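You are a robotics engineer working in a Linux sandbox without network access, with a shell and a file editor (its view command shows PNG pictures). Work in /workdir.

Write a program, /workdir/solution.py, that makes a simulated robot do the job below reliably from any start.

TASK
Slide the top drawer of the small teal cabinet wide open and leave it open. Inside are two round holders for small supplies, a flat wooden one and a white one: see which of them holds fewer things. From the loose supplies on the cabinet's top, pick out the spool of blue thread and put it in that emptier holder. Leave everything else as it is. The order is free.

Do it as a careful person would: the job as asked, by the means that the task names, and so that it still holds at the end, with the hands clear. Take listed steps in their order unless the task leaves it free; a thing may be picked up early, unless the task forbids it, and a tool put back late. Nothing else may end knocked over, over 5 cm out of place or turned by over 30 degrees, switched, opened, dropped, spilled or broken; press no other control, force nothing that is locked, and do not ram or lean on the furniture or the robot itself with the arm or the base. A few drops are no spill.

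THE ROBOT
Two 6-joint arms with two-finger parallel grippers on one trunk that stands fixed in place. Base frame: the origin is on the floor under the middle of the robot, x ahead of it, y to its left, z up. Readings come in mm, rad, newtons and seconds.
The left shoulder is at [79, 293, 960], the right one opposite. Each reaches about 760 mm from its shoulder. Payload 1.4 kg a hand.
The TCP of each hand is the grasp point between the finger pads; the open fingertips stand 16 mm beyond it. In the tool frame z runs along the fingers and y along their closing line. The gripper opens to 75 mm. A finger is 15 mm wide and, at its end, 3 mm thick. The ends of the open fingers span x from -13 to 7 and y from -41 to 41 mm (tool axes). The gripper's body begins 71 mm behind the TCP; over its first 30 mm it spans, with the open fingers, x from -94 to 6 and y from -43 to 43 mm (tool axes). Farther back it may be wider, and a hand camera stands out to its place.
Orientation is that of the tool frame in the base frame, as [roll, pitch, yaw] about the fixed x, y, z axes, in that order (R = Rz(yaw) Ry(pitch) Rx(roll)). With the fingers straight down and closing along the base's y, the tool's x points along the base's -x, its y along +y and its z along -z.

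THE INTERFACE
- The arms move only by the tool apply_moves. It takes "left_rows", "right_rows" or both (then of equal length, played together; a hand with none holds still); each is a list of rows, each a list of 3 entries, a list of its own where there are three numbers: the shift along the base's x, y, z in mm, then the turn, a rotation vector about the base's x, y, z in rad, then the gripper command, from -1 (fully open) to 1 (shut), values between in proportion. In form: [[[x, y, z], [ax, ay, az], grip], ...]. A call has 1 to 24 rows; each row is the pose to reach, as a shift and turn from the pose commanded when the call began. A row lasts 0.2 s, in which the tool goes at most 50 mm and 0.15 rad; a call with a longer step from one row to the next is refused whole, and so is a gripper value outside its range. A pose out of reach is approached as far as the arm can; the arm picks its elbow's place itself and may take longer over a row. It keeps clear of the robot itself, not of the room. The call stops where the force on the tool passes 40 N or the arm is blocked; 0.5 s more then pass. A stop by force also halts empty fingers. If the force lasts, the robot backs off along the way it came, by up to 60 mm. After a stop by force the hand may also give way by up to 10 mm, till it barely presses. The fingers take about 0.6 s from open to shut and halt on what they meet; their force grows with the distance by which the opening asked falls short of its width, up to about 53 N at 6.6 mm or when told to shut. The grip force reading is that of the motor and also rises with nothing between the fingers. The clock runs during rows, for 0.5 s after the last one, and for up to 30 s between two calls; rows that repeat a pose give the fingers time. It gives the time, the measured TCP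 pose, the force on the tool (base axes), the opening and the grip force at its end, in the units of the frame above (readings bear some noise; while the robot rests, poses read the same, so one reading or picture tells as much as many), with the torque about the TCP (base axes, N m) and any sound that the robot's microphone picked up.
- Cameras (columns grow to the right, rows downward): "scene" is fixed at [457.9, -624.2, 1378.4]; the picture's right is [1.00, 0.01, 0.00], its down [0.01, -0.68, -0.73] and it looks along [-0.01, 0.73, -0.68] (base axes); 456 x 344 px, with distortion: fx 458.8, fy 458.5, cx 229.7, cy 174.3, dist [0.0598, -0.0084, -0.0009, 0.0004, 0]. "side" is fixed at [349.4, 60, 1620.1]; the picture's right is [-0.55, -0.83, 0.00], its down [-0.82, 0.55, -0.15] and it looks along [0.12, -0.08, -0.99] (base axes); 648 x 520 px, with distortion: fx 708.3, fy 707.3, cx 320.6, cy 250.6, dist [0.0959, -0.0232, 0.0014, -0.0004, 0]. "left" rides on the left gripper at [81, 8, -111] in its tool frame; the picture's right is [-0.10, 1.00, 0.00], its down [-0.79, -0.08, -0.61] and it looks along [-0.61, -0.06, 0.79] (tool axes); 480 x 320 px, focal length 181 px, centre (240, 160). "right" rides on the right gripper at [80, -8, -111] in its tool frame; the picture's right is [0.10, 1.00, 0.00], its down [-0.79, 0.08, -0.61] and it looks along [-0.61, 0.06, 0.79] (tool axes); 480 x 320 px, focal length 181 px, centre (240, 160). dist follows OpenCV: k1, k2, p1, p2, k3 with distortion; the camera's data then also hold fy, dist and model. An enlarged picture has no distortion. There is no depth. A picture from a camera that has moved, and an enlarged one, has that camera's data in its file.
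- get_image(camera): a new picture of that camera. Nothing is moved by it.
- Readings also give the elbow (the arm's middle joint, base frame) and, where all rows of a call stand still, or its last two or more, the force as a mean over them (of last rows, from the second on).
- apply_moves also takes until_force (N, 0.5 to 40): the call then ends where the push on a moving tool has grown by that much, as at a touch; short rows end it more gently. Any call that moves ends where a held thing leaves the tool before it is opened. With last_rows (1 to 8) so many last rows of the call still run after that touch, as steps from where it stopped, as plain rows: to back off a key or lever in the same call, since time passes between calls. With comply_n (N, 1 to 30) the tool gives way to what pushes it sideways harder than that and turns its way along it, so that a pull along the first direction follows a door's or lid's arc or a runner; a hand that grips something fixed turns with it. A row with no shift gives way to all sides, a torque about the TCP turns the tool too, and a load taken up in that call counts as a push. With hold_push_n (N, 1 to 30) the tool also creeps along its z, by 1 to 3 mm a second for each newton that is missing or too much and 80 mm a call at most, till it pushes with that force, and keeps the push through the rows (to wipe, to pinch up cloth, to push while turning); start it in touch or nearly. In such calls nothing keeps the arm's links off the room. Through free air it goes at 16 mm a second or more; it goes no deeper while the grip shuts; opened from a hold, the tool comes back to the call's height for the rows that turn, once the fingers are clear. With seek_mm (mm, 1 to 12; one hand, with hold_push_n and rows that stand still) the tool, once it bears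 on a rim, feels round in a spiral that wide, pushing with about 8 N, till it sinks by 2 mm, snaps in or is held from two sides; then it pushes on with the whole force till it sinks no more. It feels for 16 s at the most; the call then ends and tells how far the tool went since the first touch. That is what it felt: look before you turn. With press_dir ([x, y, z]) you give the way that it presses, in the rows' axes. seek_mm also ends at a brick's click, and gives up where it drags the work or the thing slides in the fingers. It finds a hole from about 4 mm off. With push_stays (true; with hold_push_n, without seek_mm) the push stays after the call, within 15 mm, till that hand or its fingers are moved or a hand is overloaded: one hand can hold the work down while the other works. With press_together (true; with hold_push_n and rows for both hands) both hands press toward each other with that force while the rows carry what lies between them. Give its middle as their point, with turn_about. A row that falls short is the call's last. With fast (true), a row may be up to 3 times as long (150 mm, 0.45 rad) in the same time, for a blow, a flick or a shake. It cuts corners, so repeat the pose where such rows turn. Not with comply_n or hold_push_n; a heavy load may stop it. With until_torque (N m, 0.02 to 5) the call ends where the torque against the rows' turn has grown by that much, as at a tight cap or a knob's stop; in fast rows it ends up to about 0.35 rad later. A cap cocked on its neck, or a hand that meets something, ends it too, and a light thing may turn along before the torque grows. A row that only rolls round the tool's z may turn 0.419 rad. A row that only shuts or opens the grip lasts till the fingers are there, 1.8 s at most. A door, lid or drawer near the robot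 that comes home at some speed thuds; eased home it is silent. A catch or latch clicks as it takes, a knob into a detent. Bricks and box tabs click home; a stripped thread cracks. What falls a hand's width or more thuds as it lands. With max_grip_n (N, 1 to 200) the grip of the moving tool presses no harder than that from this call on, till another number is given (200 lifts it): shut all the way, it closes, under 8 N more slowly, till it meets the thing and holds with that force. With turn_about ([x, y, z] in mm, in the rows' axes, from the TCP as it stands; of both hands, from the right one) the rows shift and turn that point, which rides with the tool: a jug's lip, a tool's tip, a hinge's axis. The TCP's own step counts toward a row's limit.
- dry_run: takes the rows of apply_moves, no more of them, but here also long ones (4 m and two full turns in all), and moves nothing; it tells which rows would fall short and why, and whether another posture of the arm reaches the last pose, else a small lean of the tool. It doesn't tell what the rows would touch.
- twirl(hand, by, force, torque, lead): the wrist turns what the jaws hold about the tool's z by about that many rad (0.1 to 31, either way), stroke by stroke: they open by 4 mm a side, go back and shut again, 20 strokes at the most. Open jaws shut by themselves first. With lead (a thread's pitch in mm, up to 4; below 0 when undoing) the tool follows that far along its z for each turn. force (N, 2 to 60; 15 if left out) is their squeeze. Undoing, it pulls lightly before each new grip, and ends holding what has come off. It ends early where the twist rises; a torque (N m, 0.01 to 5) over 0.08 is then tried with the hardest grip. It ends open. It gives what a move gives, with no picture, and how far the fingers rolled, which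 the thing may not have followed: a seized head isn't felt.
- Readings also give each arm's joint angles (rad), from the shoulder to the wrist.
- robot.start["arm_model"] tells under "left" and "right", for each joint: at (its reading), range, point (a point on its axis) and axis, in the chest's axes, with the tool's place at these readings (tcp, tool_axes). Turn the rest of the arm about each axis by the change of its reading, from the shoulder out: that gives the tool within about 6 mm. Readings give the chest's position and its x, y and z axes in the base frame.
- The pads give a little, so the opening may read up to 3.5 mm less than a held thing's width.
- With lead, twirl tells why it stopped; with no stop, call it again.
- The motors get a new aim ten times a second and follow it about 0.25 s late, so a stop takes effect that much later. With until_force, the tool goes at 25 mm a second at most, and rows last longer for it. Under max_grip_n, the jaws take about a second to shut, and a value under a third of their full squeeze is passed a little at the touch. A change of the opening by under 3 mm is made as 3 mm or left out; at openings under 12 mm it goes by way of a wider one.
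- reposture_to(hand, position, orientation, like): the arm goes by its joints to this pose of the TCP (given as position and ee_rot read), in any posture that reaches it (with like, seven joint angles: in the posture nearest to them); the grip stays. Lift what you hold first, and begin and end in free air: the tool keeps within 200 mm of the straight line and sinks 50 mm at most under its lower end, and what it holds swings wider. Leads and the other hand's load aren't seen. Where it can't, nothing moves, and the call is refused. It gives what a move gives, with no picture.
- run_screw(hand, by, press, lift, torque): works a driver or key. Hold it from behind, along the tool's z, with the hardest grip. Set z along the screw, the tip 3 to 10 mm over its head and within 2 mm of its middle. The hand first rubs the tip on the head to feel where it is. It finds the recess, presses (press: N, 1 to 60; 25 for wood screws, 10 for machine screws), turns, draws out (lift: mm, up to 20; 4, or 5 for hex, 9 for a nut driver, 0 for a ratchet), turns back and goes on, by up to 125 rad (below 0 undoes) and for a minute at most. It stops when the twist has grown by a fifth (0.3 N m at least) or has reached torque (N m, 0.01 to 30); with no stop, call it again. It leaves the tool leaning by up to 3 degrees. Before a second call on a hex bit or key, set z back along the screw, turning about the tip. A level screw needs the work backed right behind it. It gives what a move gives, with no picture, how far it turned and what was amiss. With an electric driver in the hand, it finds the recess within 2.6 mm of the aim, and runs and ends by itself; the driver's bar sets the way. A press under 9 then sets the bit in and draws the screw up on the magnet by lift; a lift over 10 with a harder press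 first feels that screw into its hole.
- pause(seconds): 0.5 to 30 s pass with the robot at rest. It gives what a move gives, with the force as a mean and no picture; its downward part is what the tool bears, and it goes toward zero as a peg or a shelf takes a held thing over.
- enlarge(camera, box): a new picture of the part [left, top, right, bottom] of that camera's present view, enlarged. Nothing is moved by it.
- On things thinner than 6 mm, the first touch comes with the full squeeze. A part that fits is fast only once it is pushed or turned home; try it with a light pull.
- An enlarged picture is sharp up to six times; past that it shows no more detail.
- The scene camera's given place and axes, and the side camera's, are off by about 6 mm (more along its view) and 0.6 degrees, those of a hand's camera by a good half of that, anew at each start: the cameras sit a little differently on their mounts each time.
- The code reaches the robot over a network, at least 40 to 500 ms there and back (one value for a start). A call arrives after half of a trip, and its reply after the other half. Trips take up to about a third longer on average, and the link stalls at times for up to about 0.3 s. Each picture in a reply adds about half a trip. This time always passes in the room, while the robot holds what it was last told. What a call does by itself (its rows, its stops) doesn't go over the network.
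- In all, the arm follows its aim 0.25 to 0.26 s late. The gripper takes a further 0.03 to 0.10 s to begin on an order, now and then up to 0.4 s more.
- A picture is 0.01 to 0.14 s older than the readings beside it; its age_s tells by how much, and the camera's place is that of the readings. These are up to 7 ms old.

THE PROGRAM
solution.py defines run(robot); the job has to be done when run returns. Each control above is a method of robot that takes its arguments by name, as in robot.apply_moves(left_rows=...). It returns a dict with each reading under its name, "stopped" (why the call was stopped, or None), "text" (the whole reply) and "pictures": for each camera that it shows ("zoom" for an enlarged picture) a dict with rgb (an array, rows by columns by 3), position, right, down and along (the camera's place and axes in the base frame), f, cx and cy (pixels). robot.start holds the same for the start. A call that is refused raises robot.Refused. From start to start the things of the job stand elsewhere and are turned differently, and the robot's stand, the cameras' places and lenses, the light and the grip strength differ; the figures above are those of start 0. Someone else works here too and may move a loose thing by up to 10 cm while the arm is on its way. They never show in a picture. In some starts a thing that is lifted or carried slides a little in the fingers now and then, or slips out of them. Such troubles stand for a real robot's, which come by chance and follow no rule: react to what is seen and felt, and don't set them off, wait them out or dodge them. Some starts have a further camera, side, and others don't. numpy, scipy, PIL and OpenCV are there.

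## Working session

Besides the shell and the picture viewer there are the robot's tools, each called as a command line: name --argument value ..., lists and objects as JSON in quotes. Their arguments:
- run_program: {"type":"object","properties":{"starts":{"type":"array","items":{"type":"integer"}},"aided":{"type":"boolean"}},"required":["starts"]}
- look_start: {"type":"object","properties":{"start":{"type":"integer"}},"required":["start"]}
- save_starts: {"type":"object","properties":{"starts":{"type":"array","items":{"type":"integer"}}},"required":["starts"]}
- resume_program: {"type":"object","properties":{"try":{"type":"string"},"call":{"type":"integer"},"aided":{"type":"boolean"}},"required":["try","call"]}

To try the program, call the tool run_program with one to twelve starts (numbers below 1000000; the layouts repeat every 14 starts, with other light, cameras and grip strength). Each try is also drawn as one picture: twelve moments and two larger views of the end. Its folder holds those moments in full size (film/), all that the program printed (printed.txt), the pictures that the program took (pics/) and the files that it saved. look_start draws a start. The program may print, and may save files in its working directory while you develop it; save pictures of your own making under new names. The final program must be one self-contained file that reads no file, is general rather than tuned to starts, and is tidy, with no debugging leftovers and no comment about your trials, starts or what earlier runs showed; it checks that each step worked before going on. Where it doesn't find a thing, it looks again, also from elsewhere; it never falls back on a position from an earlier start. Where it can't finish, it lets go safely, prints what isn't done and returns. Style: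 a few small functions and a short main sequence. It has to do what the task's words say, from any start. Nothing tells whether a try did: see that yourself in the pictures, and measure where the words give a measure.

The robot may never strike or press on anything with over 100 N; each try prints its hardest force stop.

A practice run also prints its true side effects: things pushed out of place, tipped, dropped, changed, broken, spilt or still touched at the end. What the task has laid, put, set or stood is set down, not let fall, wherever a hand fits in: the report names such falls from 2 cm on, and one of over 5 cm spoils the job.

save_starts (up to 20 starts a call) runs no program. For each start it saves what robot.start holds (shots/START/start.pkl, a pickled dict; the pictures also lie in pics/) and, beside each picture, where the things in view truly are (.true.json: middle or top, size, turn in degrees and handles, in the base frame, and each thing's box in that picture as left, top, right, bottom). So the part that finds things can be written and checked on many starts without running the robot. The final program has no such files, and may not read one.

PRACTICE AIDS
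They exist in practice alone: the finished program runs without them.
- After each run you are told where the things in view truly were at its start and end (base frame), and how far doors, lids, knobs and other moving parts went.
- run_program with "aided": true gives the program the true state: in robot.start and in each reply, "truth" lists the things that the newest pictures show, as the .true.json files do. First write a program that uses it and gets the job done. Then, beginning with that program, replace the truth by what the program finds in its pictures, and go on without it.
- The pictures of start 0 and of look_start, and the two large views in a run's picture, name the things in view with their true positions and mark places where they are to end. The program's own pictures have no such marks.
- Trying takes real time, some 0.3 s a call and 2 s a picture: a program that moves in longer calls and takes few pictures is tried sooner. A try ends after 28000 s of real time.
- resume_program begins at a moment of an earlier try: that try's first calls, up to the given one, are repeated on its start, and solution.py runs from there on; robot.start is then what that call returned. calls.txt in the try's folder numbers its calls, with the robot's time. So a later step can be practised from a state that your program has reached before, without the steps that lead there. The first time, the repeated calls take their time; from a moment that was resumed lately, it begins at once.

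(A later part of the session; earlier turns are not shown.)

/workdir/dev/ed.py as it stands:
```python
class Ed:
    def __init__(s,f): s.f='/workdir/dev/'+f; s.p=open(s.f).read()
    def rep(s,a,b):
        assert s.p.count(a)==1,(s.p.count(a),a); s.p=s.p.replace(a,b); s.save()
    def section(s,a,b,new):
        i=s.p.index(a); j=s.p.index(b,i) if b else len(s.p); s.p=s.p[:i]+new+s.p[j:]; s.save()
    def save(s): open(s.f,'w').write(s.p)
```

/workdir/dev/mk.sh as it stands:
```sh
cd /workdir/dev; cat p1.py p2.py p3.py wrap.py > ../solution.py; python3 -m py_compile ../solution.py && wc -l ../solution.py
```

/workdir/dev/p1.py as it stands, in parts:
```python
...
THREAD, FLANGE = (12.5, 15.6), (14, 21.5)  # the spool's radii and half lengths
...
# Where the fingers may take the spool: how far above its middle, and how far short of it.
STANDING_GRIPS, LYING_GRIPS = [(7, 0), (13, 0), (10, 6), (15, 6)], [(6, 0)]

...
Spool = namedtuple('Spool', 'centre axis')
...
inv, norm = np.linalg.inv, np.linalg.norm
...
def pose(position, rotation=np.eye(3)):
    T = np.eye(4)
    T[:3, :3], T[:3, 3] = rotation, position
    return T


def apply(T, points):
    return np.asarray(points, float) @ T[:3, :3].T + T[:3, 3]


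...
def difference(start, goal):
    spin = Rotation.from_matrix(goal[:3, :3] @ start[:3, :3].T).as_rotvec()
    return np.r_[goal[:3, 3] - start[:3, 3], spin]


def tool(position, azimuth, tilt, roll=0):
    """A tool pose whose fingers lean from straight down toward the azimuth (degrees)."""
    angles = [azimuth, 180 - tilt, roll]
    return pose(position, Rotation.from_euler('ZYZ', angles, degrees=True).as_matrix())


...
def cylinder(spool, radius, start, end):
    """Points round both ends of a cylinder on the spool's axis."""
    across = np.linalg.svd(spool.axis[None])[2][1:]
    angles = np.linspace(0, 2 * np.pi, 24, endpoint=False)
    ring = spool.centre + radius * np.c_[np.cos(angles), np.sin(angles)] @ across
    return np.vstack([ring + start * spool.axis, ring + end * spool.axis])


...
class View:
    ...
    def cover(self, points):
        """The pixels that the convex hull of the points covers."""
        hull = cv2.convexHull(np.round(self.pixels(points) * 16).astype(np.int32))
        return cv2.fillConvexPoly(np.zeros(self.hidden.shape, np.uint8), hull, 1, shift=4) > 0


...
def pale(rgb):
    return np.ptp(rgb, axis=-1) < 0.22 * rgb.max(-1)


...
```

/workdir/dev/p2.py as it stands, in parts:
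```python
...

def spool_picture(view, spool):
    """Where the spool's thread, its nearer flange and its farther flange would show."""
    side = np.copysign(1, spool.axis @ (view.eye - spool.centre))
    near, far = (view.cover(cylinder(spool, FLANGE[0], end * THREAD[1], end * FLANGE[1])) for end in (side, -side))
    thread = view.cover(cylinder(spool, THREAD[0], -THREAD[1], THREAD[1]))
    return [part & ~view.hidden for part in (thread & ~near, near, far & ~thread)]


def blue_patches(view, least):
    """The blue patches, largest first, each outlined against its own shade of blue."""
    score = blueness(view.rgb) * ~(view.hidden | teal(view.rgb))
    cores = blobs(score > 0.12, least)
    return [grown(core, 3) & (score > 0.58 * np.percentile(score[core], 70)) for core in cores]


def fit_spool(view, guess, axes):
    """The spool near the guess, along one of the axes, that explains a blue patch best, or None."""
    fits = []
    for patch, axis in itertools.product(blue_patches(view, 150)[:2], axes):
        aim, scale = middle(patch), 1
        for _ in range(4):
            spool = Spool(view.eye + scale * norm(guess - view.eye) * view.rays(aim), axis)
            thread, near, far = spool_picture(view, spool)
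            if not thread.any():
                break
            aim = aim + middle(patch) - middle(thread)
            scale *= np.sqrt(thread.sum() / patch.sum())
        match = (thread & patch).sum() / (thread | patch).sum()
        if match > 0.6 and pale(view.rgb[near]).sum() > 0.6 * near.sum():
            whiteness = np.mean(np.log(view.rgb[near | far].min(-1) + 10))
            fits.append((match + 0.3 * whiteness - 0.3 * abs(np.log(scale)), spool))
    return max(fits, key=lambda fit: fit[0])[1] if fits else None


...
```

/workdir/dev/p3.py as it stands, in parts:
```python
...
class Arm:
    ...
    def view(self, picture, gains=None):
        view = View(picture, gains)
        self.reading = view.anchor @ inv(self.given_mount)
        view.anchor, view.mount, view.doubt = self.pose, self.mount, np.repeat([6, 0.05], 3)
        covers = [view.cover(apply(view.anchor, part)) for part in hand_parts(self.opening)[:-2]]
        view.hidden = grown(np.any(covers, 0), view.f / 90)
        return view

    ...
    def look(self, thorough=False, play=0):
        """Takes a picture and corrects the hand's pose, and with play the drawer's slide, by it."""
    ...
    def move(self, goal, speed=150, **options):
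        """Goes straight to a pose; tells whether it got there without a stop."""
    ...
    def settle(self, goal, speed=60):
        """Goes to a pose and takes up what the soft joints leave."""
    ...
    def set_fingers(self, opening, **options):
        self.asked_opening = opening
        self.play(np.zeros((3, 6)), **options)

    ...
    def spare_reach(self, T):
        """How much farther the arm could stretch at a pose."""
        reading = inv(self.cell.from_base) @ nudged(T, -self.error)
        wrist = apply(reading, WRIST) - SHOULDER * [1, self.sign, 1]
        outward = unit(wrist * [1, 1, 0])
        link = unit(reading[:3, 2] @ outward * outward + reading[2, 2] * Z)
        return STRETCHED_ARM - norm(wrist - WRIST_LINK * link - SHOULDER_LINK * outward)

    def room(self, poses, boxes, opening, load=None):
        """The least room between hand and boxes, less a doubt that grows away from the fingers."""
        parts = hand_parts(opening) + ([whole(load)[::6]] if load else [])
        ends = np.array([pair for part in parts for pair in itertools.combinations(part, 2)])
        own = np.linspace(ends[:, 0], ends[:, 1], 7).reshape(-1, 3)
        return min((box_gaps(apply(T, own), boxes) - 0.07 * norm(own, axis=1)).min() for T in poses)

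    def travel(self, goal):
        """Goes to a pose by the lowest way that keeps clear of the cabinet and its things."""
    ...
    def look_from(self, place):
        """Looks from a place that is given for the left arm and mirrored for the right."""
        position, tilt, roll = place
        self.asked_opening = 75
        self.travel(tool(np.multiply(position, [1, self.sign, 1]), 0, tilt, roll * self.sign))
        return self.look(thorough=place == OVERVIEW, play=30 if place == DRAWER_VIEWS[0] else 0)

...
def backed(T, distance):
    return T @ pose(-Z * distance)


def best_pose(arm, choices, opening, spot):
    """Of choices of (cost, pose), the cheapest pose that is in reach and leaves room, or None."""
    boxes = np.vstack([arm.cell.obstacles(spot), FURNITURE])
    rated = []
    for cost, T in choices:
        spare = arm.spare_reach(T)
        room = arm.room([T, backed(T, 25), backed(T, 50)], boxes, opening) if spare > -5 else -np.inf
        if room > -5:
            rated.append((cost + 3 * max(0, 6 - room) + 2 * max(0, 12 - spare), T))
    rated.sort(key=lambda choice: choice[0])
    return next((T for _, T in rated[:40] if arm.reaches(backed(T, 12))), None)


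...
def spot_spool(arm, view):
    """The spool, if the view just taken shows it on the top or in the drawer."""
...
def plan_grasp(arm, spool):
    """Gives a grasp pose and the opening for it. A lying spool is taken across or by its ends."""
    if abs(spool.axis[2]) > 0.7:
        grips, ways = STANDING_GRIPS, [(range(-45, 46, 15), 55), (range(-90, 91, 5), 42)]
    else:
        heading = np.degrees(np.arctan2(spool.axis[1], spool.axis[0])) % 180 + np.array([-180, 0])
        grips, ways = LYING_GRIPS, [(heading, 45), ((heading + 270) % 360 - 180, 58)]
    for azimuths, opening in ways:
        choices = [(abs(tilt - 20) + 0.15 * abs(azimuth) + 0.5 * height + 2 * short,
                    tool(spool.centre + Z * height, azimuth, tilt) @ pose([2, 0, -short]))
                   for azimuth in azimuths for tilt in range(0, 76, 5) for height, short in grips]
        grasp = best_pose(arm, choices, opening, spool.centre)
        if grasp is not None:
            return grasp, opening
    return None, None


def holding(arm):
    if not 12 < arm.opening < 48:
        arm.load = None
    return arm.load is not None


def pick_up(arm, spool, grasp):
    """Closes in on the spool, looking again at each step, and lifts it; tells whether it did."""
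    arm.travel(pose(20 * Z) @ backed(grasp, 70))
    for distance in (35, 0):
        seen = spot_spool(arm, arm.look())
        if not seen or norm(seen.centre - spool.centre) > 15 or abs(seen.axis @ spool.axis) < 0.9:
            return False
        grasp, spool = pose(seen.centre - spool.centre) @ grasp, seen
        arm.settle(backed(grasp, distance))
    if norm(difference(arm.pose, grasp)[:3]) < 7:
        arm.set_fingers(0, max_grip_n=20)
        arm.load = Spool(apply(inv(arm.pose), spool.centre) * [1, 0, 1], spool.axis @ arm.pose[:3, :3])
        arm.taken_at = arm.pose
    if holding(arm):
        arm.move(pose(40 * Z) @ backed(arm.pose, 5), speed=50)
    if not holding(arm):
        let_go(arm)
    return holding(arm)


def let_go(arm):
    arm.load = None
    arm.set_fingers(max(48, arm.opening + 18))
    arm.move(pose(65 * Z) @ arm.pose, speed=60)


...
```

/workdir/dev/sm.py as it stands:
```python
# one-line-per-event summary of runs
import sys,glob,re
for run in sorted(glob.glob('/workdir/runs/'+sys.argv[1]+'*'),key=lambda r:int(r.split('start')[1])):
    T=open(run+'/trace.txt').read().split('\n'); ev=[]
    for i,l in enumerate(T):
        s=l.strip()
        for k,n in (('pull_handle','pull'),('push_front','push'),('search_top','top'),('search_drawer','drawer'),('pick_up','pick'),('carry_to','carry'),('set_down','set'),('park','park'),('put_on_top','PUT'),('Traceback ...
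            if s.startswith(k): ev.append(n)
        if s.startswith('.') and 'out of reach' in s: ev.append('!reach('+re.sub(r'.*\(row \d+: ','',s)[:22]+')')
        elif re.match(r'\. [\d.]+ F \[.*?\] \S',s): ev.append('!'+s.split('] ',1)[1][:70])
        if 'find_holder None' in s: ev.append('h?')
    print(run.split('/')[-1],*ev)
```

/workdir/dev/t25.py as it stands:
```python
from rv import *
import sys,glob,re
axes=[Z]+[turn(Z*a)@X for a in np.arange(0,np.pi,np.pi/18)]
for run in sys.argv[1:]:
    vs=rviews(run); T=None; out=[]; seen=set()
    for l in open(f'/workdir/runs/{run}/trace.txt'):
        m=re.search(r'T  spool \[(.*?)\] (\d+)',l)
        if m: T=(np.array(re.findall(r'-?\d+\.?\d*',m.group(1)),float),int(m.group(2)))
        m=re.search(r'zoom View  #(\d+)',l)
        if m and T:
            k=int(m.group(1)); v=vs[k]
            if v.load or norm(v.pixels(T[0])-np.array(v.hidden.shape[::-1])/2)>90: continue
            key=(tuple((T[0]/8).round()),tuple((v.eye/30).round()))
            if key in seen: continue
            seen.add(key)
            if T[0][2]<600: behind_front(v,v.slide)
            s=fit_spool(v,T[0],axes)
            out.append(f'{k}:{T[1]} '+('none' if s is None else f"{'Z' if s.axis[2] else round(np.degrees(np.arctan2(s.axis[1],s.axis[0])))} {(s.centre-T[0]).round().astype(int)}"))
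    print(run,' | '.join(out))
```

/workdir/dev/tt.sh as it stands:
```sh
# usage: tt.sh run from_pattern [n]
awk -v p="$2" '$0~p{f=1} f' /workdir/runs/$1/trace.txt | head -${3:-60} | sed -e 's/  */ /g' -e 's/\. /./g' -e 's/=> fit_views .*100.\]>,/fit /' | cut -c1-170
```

View /workdir/viz/rv.png

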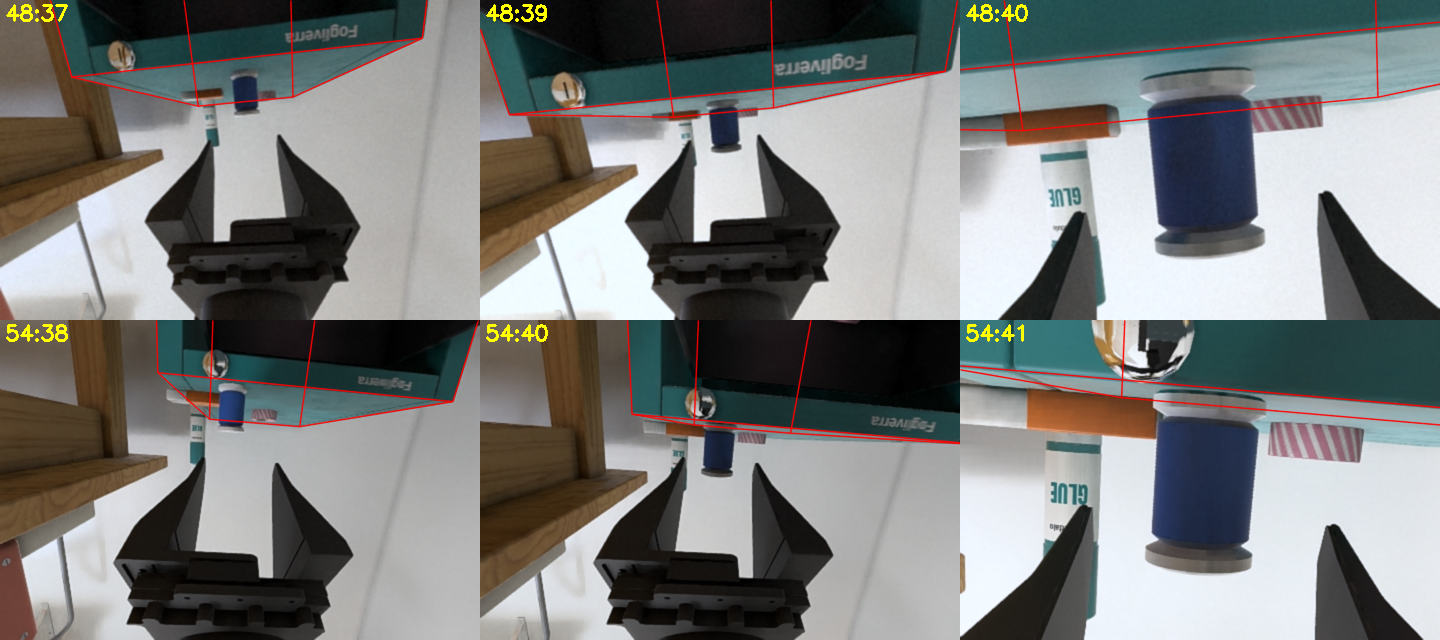

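```bash
cd /workdir/dev; python3 - <<'E'
from ed import Ed
e=Ed('p2.py')
e.section('def spool_picture','def blue_patches','''def spool_picture(view, spool):
    """Where the spool's thread and its nearer flange would show."""
    side = np.copysign(1, spool.axis @ (view.eye - spool.centre))
    flange = view.cover(cylinder(spool, FLANGE[0], side * THREAD[1], side * FLANGE[1]))
    thread = view.cover(cylinder(spool, THREAD[0], -THREAD[1], THREAD[1]))
    return thread & ~flange & ~view.hidden, flange & ~view.hidden


''')
e.rep("thread, near, far = spool_picture","thread, flange = spool_picture")
e.rep('''        if match > 0.6 and pale(view.rgb[near]).sum() > 0.6 * near.sum():
            whiteness = np.mean(np.log(view.rgb[near | far].min(-1) + 10))
            fits.append((match + 0.3 * whiteness - 0.3 * abs(np.log(scale)), spool))
''','''        if match > 0.6 and pale(view.rgb[flange]).sum() > 0.6 * flange.sum():
            fits.append((match - 0.3 * abs(np.log(scale)), spool))
''')
e=Ed('p3.py')
e.rep('''    def room(self''','''    def eased(self, T, spare):
        """The pose, drawn back along the fingers if it leaves less reach to spare than this."""
        return backed(T, max(0, spare - self.spare_reach(T)))

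    def room(self''')
e.rep("self.travel(tool(np.multiply(position, [1, self.sign, 1]), 0, tilt, roll * self.sign))",
      "self.travel(self.eased(tool(np.multiply(position, [1, self.sign, 1]), 0, tilt, roll * self.sign), 30))")
e.rep("if spare > -5 else -np.inf","if spare > 2 else -np.inf")
e.rep("2 * max(0, 12 - spare)","2 * max(0, 15 - spare)")
e.rep("range(0, 76, 5)","range(0, 81, 5)")
e.section("def pick_up","def let_go",'''def pick_up(arm, spool, grasp):
    """Closes in on the spool, looking again at each step, and lifts it; tells whether it did."""
    arm.travel(pose(20 * Z) @ backed(grasp, 70))
    for distance in (35, 0):
        seen = spot_spool(arm, arm.look())
        if not seen or norm(seen.centre - spool.centre) > 15 or abs(seen.axis @ spool.axis) < 0.9:
            return False
        grasp, spool = pose(seen.centre - spool.centre) @ grasp, seen
        goal = arm.eased(backed(grasp, distance), 6)
        arm.settle(goal)
    if norm(difference(arm.pose, goal)[:3]) < 7:
        arm.set_fingers(0, max_grip_n=20)
        arm.load = Spool(apply(inv(arm.pose), spool.centre) * [1, 0, 1], spool.axis @ arm.pose[:3, :3])
        arm.taken_at = arm.pose
    if holding(arm):
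        arm.move(pose(40 * Z) @ backed(arm.pose, 5), speed=50)
    if not holding(arm):
        let_go(arm)
    return holding(arm)


''')
e=Ed('p1.py')
e.rep("(10, 6), (15, 6)], [(6, 0)]","(10, 6), (15, 6), (17, 10)], [(6, 0)]")
E
sh mk.sh; python3 t25.py 018_start49 018_start47 019_start48 019_start54 019_start53 018_start43| cut -c1-900
```

```text
1058 ../solution.py
018_start49 13:0 Z [ 3  5 -1] | 16:0 Z [ 6  5 -3] | 18:0 Z [6 2 0] | 20:0 Z [2 1 2] | 22:0 Z [2 0 3] | 24:0 Z [ 3  4 -2] | 27:0 Z [ 4  3 -3] | 29:0 Z [4 1 0] | 31:0 Z [2 0 2] | 33:0 Z [2 0 3] | 35:90 90 [ -8 -26  46] | 38:90 0 [-10  -8  18] | 42:90 130 [ 5  6 -1] | 44:90 10 [-26  -3  19] | 50:90 0 [-9 -8 18]
018_start47 10:0 Z [5 3 0] | 12:0 Z [ 8  4 -2] | 14:0 Z [8 1 2] | 16:0 Z [6 2 2] | 18:0 Z [6 2 2] | 20:90 130 [ 2  2 -6] | 22:90 130 [  4   7 -17]
019_start48 12:0 Z [ 6 -4  2] | 16:0 Z [  7  -1 -10] | 20:0 Z [11  0  1] | 22:0 Z [ 6  0 -5] | 26:0 Z [ 3 -4  1] | 30:0 Z [11 -3  2] | 32:0 Z [13 -5  2] | 34:0 Z [ 4 -4  1]
019_start54 12:0 Z [ 4 -5  0] | 17:0 Z [ 1  1 -1] | 21:0 Z [ 7 -1  2] | 23:0 Z [ 9 -1  1] | 35:0 Z [ 2 -2  2] | 48:0 Z [ 8 -2  1] | 66:0 Z [ 8 -2  2]
019_start53 13:0 Z [0 8 6] | 21:0 Z [6 4 2] | 23:0 Z [1 3 3] | 28:0 Z [1 7 2] | 32:0 Z [ 2 -2  2] | 34:0 Z [-7  1  3] | 37:0 Z [-1  7  3] | 50:0 Z [1 0 2] | 52:0 Z [-2  2  3] | 55:0 Z [-4  7  3]
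018_start43 12:0 Z [ 3 -6  2] | 15:0 Z [ 7 -7 -1] | 17:0 Z [ 6 -6  3] | 19:0 Z [ 7 -7  0] | 21:0 Z [14 -8 -3] | 23:0 Z [ 4 -6  3] | 26:0 Z [ 7 -8 -2] | 28:0 Z [ 7 -6  2] | 30:0 Z [ 6 -7  2] | 32:0 Z [ 7 -7  2] | 34:90 170 [-1 -4  4] | 36:90 170 [ 0 -7  1] | 38:90 170 [ 1 -7  2] | 40:90 170 [ 3 -7  1] | 42:90 170 [ 4 -7  1] | 44:90 170 [-1 -5  4] | 46:90 170 [ 1 -7  1] | 48:90 170 [ 7 -5 -1] | 50:90 170 [ 3 -7  0] | 52:90 170 [ 4 -7  0] | 54:90 170 [-1 -5  4] | 56:90 170 [ 1 -6  1] | 58:90 170 [ 8 -4 -2] | 60:90 170 [ 4 -6  0] | 62:90 170 [ 5 -6  1] | 64:90 170 [-1 -5  3] | 66:90 170 [ 1 -7  1] | 68:90 170 [ 8 -5 -2] | 70:90 170 [ 4 -7  0] | 72:90 170 [ 5 -7  0] | 80:90 170 [ 4 -7  0]
```

run_program --starts '[48,53,54]' --aided true

```text
start 48: the program ran to its end; ended at 161 s after 128 calls; force stops 0; side effects: none; picture: runs/020_start48/film.png
truly, at the start (base frame, mm): top stationery cabinet drawer middle [728.0, 10.0, 537.0], slid to 0.0 (shut 0.0, open 315.0); thread spool middle [665.0, -52.0, 641.0], turned -42.0 degrees; embossing folder lid middle [462.0, -325.0, 810.0], turned to -0.0 degrees (shut 0.0, open 78.0); press bed middle [466.0, -325.0, 804.0], slid to 0.0 (shut 0.0, open 165.0); steel roller middle [550.0, -325.0, 829.0], turned to 0.0 degrees (shut 0.0, open 360.0); cream note paper middle [305.0, -350.0, 760.0], its own corners [[251.0, -280.0, 760.0], [251.0, -420.0, 760.0], [359.0, -420.0, 760.0], [359.0, -280.0, 760.0]], 100% lying open; crank embossing press middle [550.0, -325.0, 822.0], turned -90.0 degrees; press crank middle [550.0, -427.0, 891.0], turned to 0.0 degrees (shut 0.0, open 360.0)
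truly, at the end (base frame, mm): top stationery cabinet drawer middle [423.0, 10.0, 537.0], slid to 305.0 (shut 0.0, open 315.0); thread spool middle [389.0, -33.0, 545.0], turned -39.0 degrees; button dish middle [386.0, -35.0, 526.0], turned -90.0 degrees; cream note paper middle [305.0, -350.0, 760.0], its own corners [[251.0, -280.0, 760.0], [251.0, -420.0, 760.0], [359.0, -420.0, 760.0], [359.0, -280.0, 760.0]], 100% lying open; embossing folder lid middle [462.0, -325.0, 810.0], turned to -0.0 degrees (shut 0.0, open 78.0); press bed middle [466.0, -325.0, 804.0], slid to 0.0 (shut 0.0, open 165.0); steel roller middle [550.0, -325.0, 829.0], turned to 0.0 degrees (shut 0.0, open 360.0); crank embossing press middle [550.0, -325.0, 822.0], turned -90.0 degrees
truly, parts that move: top stationery cabinet drawer slides from 0 (shut) to 315 (open) mm: 0 at the start, 0 to 305 on the way, 305 at the end; embossing folder lid turns from 0 (shut) to 78 (open) degrees: -0 at the start, -0 to -0 on the way, -0 at the end; press bed slides from 0 (shut) to 165 (open) mm: 0 at the start, 0 to 0 on the way, 0 at the end; steel roller turns from 0 (shut) to 360 (open) degrees: 0 at the start, 0 to 0 on the way, 0 at the end; press crank turns from 0 (shut) to 360 (open) degrees: 0 at the start, 0 to 0 on the way, 0 at the end; second stationery cabinet drawer slides from 0 (shut) to 315 (open) mm: 0 at the start, 0 to 0 on the way, 0 at the end; third stationery cabinet drawer slides from 0 (shut) to 315 (open) mm: 0 at the start, 0 to 0 on the way, 0 at the end; fourth stationery cabinet drawer slides from 0 (shut) to 315 (open) mm: 0 at the start, 0 to 0 on the way, 0 at the end
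The wooden holder has 3 things, the white one 0.
Done: the drawer is open by 312 mm and the spool is in the white holder.

start 53: the program ran to its end; ended at 178 s after 109 calls; force stops 0; side effects: none; picture: runs/020_start53/film.png
truly, at the start (base frame, mm): top stationery cabinet drawer middle [728.0, -40.0, 537.0], slid to 0.0 (shut 0.0, open 315.0); thread spool middle [652.0, 75.0, 641.0], turned 152.0 degrees; embossing folder lid middle [462.0, -375.0, 810.0], turned to -0.0 degrees (shut 0.0, open 78.0); press bed middle [466.0, -375.0, 804.0], slid to 0.0 (shut 0.0, open 165.0); cream note paper middle [305.0, -400.0, 760.0], its own corners [[251.0, -330.0, 760.0], [251.0, -470.0, 760.0], [359.0, -470.0, 760.0], [359.0, -330.0, 760.0]], 100% lying open; steel roller middle [550.0, -375.0, 829.0], turned to 0.0 degrees (shut 0.0, open 360.0); crank embossing press middle [550.0, -375.0, 822.0], turned -90.0 degrees; press crank middle [550.0, -477.0, 891.0], turned to 0.0 degrees (shut 0.0, open 360.0)
truly, at the end (base frame, mm): top stationery cabinet drawer middle [428.0, -40.0, 537.0], slid to 299.3 (shut 0.0, open 315.0); thread spool middle [430.0, -87.0, 545.0], turned 121.0 degrees; button dish middle [428.0, -89.0, 526.0], turned -91.0 degrees; cream note paper middle [305.0, -400.0, 760.0], its own corners [[251.0, -330.0, 760.0], [251.0, -470.0, 760.0], [359.0, -470.0, 760.0], [359.0, -330.0, 760.0]], 100% lying open; embossing folder lid middle [462.0, -375.0, 810.0], turned to -0.0 degrees (shut 0.0, open 78.0); press bed middle [466.0, -375.0, 804.0], slid to 0.0 (shut 0.0, open 165.0); steel roller middle [550.0, -375.0, 829.0], turned to 0.0 degrees (shut 0.0, open 360.0); crank embossing press middle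 [550.0, -375.0, 822.0], turned -90.0 degrees; press crank middle [550.0, -477.0, 891.0], turned to 0.0 degrees (shut 0.0, open 360.0)
truly, parts that move: top stationery cabinet drawer slides from 0 (shut) to 315 (open) mm: 0 at the start, 0 to 299.3 on the way, 299.3 at the end; embossing folder lid turns from 0 (shut) to 78 (open) degrees: -0 at the start, -0 to -0 on the way, -0 at the end; press bed slides from 0 (shut) to 165 (open) mm: 0 at the start, 0 to 0 on the way, 0 at the end; steel roller turns from 0 (shut) to 360 (open) degrees: 0 at the start, 0 to 0 on the way, 0 at the end; press crank turns from 0 (shut) to 360 (open) degrees: 0 at the start, 0 to 0 on the way, 0 at the end; second stationery cabinet drawer slides from 0 (shut) to 315 (open) mm: 0 at the start, 0 to 0 on the way, 0 at the end; third stationery cabinet drawer slides from 0 (shut) to 315 (open) mm: 0 at the start, 0 to 0 on the way, 0 at the end; fourth stationery cabinet drawer slides from 0 (shut) to 315 (open) mm: 0 at the start, 0 to 0 on the way, 0 at the end
The wooden holder has 3 things, the white one 0.
Done: the drawer is open by 306 mm and the spool is in the white holder.

start 54: the program ran to its end; ended at 151 s after 96 calls; force stops 0; side effects: none; picture: runs/020_start54/film.png
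truly, at the start (base frame, mm): top stationery cabinet drawer middle [678.0, 10.0, 537.0], slid to 0.0 (shut 0.0, open 315.0); thread spool middle [577.0, -64.0, 641.0], turned 146.0 degrees; embossing folder lid middle [412.0, -325.0, 810.0], turned to -0.0 degrees (shut 0.0, open 78.0); press bed middle [416.0, -325.0, 804.0], slid to 0.0 (shut 0.0, open 165.0); steel roller middle [500.0, -325.0, 829.0], turned to 0.0 degrees (shut 0.0, open 360.0); cream note paper middle [255.0, -350.0, 760.0], its own corners [[201.0, -280.0, 760.0], [201.0, -420.0, 760.0], [309.0, -420.0, 760.0], [309.0, -280.0, 760.0]], 100% lying open; crank embossing press middle [500.0, -325.0, 822.0], turned -90.0 degrees; press crank middle [500.0, -427.0, 891.0], turned to 0.0 degrees (shut 0.0, open 360.0); eraser middle [620.0, -108.0, 626.0], turned -90.0 degrees; glue stick middle [700.0, -118.0, 668.0], turned -90.0 degrees; pink washi tape roll middle [710.0, -8.0, 627.0], turned -90.0 degrees; punch catch drawer middle [549.0, -580.0, 767.0], slid to 0.0 (shut 0.0, open 100.0)
truly, at the end (base frame, mm): top stationery cabinet drawer middle [368.0, 10.0, 537.0], slid to 309.9 (shut 0.0, open 315.0); thread spool middle [334.0, -29.0, 545.0], turned 131.0 degrees; button dish middle [331.0, -35.0, 526.0], turned -90.0 degrees; embossing folder lid middle [412.0, -325.0, 810.0], turned to -0.0 degrees (shut 0.0, open 78.0); press bed middle [416.0, -325.0, 804.0], slid to 0.0 (shut 0.0, open 165.0); cream note paper middle [255.0, -350.0, 760.0], its own corners [[201.0, -280.0, 760.0], [201.0, -420.0, 760.0], [309.0, -420.0, 760.0], [309.0, -280.0, 760.0]], 100% lying open; steel roller middle [500.0, -325.0, 829.0], turned to 0.0 degrees (shut 0.0, open 360.0); press crank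 middle [500.0, -427.0, 891.0], turned to 0.0 degrees (shut 0.0, open 360.0); crank embossing press middle [500.0, -325.0, 822.0], turned -90.0 degrees; punch lever middle [585.0, -580.0, 833.0], turned to -0.0 degrees (shut 0.0, open 15.0); punch catch drawer middle [549.0, -580.0, 767.0], slid to 0.0 (shut 0.0, open 100.0)
truly, parts that move: top stationery cabinet drawer slides from 0 (shut) to 315 (open) mm: 0 at the start, 0 to 309.9 on the way, 309.9 at the end; embossing folder lid turns from 0 (shut) to 78 (open) degrees: -0 at the start, -0 to -0 on the way, -0 at the end; press bed slides from 0 (shut) to 165 (open) mm: 0 at the start, 0 to 0 on the way, 0 at the end; steel roller turns from 0 (shut) to 360 (open) degrees: 0 at the start, 0 to 0 on the way, 0 at the end; press crank turns from 0 (shut) to 360 (open) degrees: 0 at the start, 0 to 0 on the way, 0 at the end; punch catch drawer slides from 0 (shut) to 100 (open) mm: 0 at the start, 0 to 0 on the way, 0 at the end; punch lever turns from 0 (shut) to 15 (open) degrees: -0 at the start, -0 to -0 on the way, -0 at the end; second stationery cabinet drawer slides from 0 (shut) to 315 (open) mm: 0 at the start, 0 to 0 on the way, 0 at the end
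The wooden holder has 3 things, the white one 0.
Done: the drawer is open by 309 mm and the spool is in the white holder.
```

```bash
cd /workdir; python3 dev/sm.py 020 | cut -c1-500; for r in 48 53 54; do echo == $r; grep -A1 "plan_grasp" runs/020_start$r/trace.txt | sed -e 's/  */ /g' -e 's/\. /./g' | grep -v "^--" | paste - - | cut -c1-200; done; sh dev/tt.sh 020_start53 '^ *put_on_top' 50 | grep -v "plan_release\|None $"
```

```text
020_start48 park pull push top park top pick top pick carry PUT set top pick carry set park
020_start53 park pull push top park top pick carry PUT set top pick carry set park !reach(the arm can't take tha)
020_start54 park pull push top park top pick top pick carry h? set park
== 48
 plan_grasp right Spool[[ 90.5 -61.640.2], [0.0.1.]] 	 => [<[ 89.6 -61.645.4] z[ 91.0.-42.]>,55] 
 plan_grasp right Spool[[ 70.-122.6 641.3], [0.0.1.]] 	 => [<[ 69.2 -122.6 646.5] z[ 91.0.-42.]>,55] 
 plan_grasp right Spool[[ 66.9 -99.4 640.6], [0.0.1.]] 	 => [<[ 65.3 -99.4 646.3] z[ 64.0.-77.]>,55] 
== 53
 plan_grasp left Spool[[ 89.5 109.8 640.], [0.0.1.]] 	 => [<[ 88.6 109.8 645.1] z[ 91.0.-42.]>,55] 
 plan_grasp left Spool[[ 69.9 101.5 641.1], [0.0.1.]] 	 => [<[ 68.5 101.5 646.7] z[ 71.0.-71.]>,55] 
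== 54
 plan_grasp right Spool[[ 53.2 -71.5 641.4], [0.0.1.]] 	 => [<[ 52.3 -71.5 646.6] z[ 91.0.-42.]>,55] 
 plan_grasp right Spool[[106.3 -54.641.7], [0.0.1.]] 	 => [<[105.5 -54.2 652.9] z[ 88.23.-42.]>,55] 
 put_on_top left 
 => <[ 71.5 99.9 646.4] z[ 90.0.-43.]> 
 move left <[ 71.5 99.9 676.4] z[ 90.0.-43.]> 80 
 .111.1 F [0.2, 0.5, -0.7] 
 => True at <[ 70.4 102.8 677.] z[ 90.0.-44.]> open 25.2
 set_down left <[ 71.5 99.9 646.4] z[ 90.0.-43.]> 
 move left <[ 71.5 99.9 658.4] z[ 90.0.-43.]> 60 
 .112.6 F [-7.8, 4.2, 5.8] 
 => True at <[ 75.9 98.670.5] z[ 91.0.-42.]> open 25.2
 move left <[ 71.5 99.9 658.4] z[ 90.0.-43.]> 60 
 .114.1 F [-7.9, 3.9, 5.5] 
 => True at <[ 71.6 100.3 657.5] z[ 91.0.-42.]> open 25.2
 move left <[ 71.5 99.9 643.4] z[ 90.0.-43.]> {'speed': 20}
 .116.0 F [-6.0, 3.1, 4.3] 
 => True at <[ 73.7 98.3 647.2] z[ 91.-0.-42.]> open 25.2
 let_go left 
 .117.7 F [-4.4, 1.9, 3.7] 
 => set_fingers None at <[ 73.3 98.1 646.7] z[ 91.-0.-42.]> open 47.9
 move left <[ 73.3 98.1 711.7] z[ 91.-0.-42.]> {'speed': 60}
 .120.0 F [5.3, -1.4, -4.2] 
 => True at <[ 69.8 99.8 696.7] z[ 90.0.-43.]> open 47.9
 => False 
 search_top Cell 
 move left <[-12.5 10.822.1] z[ 57.0.-82.]> 150 
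 .123.7 F [-3.0, 2.6, 1.1] 
 => True at <[-11.5 9.830.6] z[ 55.-2.-83.]> open 75.1
 T spool [ 71.9 93.5 641.] 0 n dish [-143.1 -55.5 526.] 0 299.3
 => fit_views fit 0.54 slide 305 
 => look View err [-9.5 9.6 0.3 -1.9 -0.4 3.] pose <[-11.9.3 831.1] z[ 56.-1.-83.]> #24
 spot_spool left View 
 => zoom View #25
 => fit_spool Spool[[ 71.5 101.6 638.], [0.0.1.]] 
 => Spool[[ 69.9 101.5 641.1], [0.0.1.]] 
 move left <[-100.40.840.] z[ 37.0.-93.]> 150 
 .127.3 F [-1.2, 0.4, -2.2] 
 => True at <[-101.3 43.1 827.9] z[ 36.1.-93.]> open 75.1
 T spool [ 71.9 93.5 641.] 0 n dish [-143.1 -55.5 526.] 0 299.3
 => fit_views fit 0.64 slide 305 
 => look View err [-11.9.1 -1.-1.7 -0.8 3.5] pose <[-103.42.8 827.] z[ 37.1.-93.]> #26
 move left <[-100.-50.780.] z[ 64.0.-77.]> 150 
 .131.1 F [-1.2, 1.7, 0.5] 
 => True at <[-98.7 -52.3 795.3] z[ 65.-0.-76.]> open 75.1
 T spool [ 71.9 93.5 641.] 0 299.3
 => fit_views fit 0.53 slide 305 
 => look View err [-6.6 8.-1.3 -2.4 -0.7 2.6] pose <[-94.-53.1 795.1] z[ 65.-2.-76.]> #27
 => clutter_boxes [[161, 59, 620, 222, 108, 638], [80, -49, 620, 114, 15, 638], [161, -40, 620, 222, -15, 638], [161, -34, 620, 177, -18, 720]] 
 => Spool[[ 69.9 101.5 641.1], [0.0.1.]] 
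 plan_grasp left Spool[[ 69.9 101.5 641.1], [0.0.1.]] 
 => [<[ 68.5 101.5 646.7] z[ 71.0.-71.]>,55] 
```

```bash
cd /workdir; tail -22 runs/020_start53/trace.txt | cut -c1-330; awk '/carry_to/{f=1} f' runs/020_start54/trace.txt | sed -e 's/  */ /g' -e 's/\. /./g' | grep -v "fit_\|zoom" | cut -c1-150 | head -42
```

```text
 =>  True 
 survey_drawer Cell [[-110,15,760],10,90] 
   move left <[-113.3   15.   778.6] z[ 17.   0. -98.]> 150 
     . 170.5 F [8.6, -10.3, -1.9]  
   =>  True at <[-115.7    9.8  780.5] z[ 15.  -0. -99.]> open 75.1
     T  spool [-141.1  -53.5  545. ] 0 n dish [-143.1  -55.5  526. ] 0 299.3
     => fit_views fit 0.55 slide 306 
   => look View err [-11.1   9.3  -3.3  -1.5  -0.4   3.7] pose <[-118.5   10.3  777.9] z[ 16.  -0. -99.]> #36
   => find_holder Holder[white, [-149.  -49.  539.], 51] 
   => find_holder Holder[wooden, [-186.   53.  539.], 40] 
 =>  View 
 => zoom View  #37
 => things_in [[5.3 6.6 0. ],[  0.4 -11.    0. ]] 
 => zoom View  #38
 => things_in [[ -0.9 -17.8   0. ],[-16.7  12.5   0. ],[14.4 15.4  0. ]] 
 park left 
   move left <[-118.4   10.4  878. ] z[ 16.  -0. -99.]> 
     . 174.3 F [-2.4, 2.4, 2.4]  ["left hand out of reach, approached as far as the arm can: row 3 (row 3: the arm can't take that pose from this posture; short by 26.0 mm and 0.0 rad)"]
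   =>  False at <[-114.4    7.3  843.8] z[ 19.  -3. -98.]> open 75.1
   move left <[-281.1  333.5  960. ] z[ 17.  -0. -98.]> 
     . 178.2 F [0.6, -1.8, 1.6]  
   =>  True at <[-279.8  339.5  950.2] z[ 15.  -3. -99.]> open 75.1
 carry_to_holder Cell white [0 0 0] 
 plan_release right [-188.3 -41.523.] 
 => <[-179.5 -41.557.9] z[ 70.0.-71.]> 
 move right <[-179.5 -41.632.9] z[ 70.0.-71.]> 80 
 .126.5 F [0.5, -0.4, -3.9] 
 => True at <[-179.4 -43.7 635.4] z[ 69.0.-72.]> open 26.2
 T spool [-183.1 -48.7 631.] 19 n dish [-192.-42.6 526.] 0 309.9
 => look View err [ 4.6 -10.2 -4.2 -1.0.4 -2.] pose <[-180.5 -48.8 638.6] z[ 71.-2.-70.]> #29
 follow_load right View 
 holder_moved Cell View white 
 => find_holder Holder[white, [-197.3 -43.539.], 50] 
 => False 
 plan_release right [-188.3 -41.523.] 
 => <[-179.8 -41.556.5] z[ 70.0.-71.]> 
 move right <[-179.8 -41.596.5] z[ 70.0.-71.]> 80 
 .130.0 F [-1.4, -1.5, 2.6] 
 => True at <[-177.8 -39.5 603.5] z[ 71.-1.-70.]> open 26.2
 T spool [-180.-39.7 596.] 19 309.9
 => look View err [ 5.4 -10.8 -5.-0.9 0.3 -1.9] pose <[-176.9 -40.1 602.6] z[ 71.-1.-70.]> #31
 follow_load right View 
 holder_moved Cell View white 
 => find_holder None 
 => False 
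 plan_release right [-188.3 -41.523.] 
 => <[-179.9 -41.556.4] z[ 70.0.-71.]> 
 set_down right <[-179.9 -41.556.4] z[ 70.0.-71.]> 
 move right <[-179.9 -41.568.4] z[ 70.0.-71.]> 60 
 .133.3 F [-1.6, -0.9, 3.1] 
 => True at <[-180.3 -41.568.8] z[ 70.0.-71.]> open 26.2
 move right <[-179.9 -41.553.4] z[ 70.0.-71.]> {'speed': 20}
 .135.2 F [-1.8, -1.3, 5.2] 
 => True at <[-178.8 -39.1 554.3] z[ 70.0.-71.]> open 26.2
 let_go right 
 .137.2 F [-0.5, -0.6, -1.1] 
 => set_fingers None at <[-178.9 -38.7 554.8] z[ 70.0.-71.]> open 48.1
 move right <[-178.9 -38.7 619.8] z[ 70.0.-71.]> {'speed': 60}
 .139.5 F [1.0, 0.4, -3.4] 
 => True at <[-179.4 -39.9 612.6] z[ 70.0.-72.]> open 48.1
 => True 
 survey_drawer Cell [[-110,15,760],10,90] 
 move right <[-110.-15.760.] z[ 17.-0.-98.]> 150 
 .143.4 F [-3.8, -4.7, 1.2] 
```

```bash
cd /workdir/dev; echo '["topple","drawer","topple","lift"]' > mode.json; sh mk.sh
```

```text
1058 ../solution.py
```

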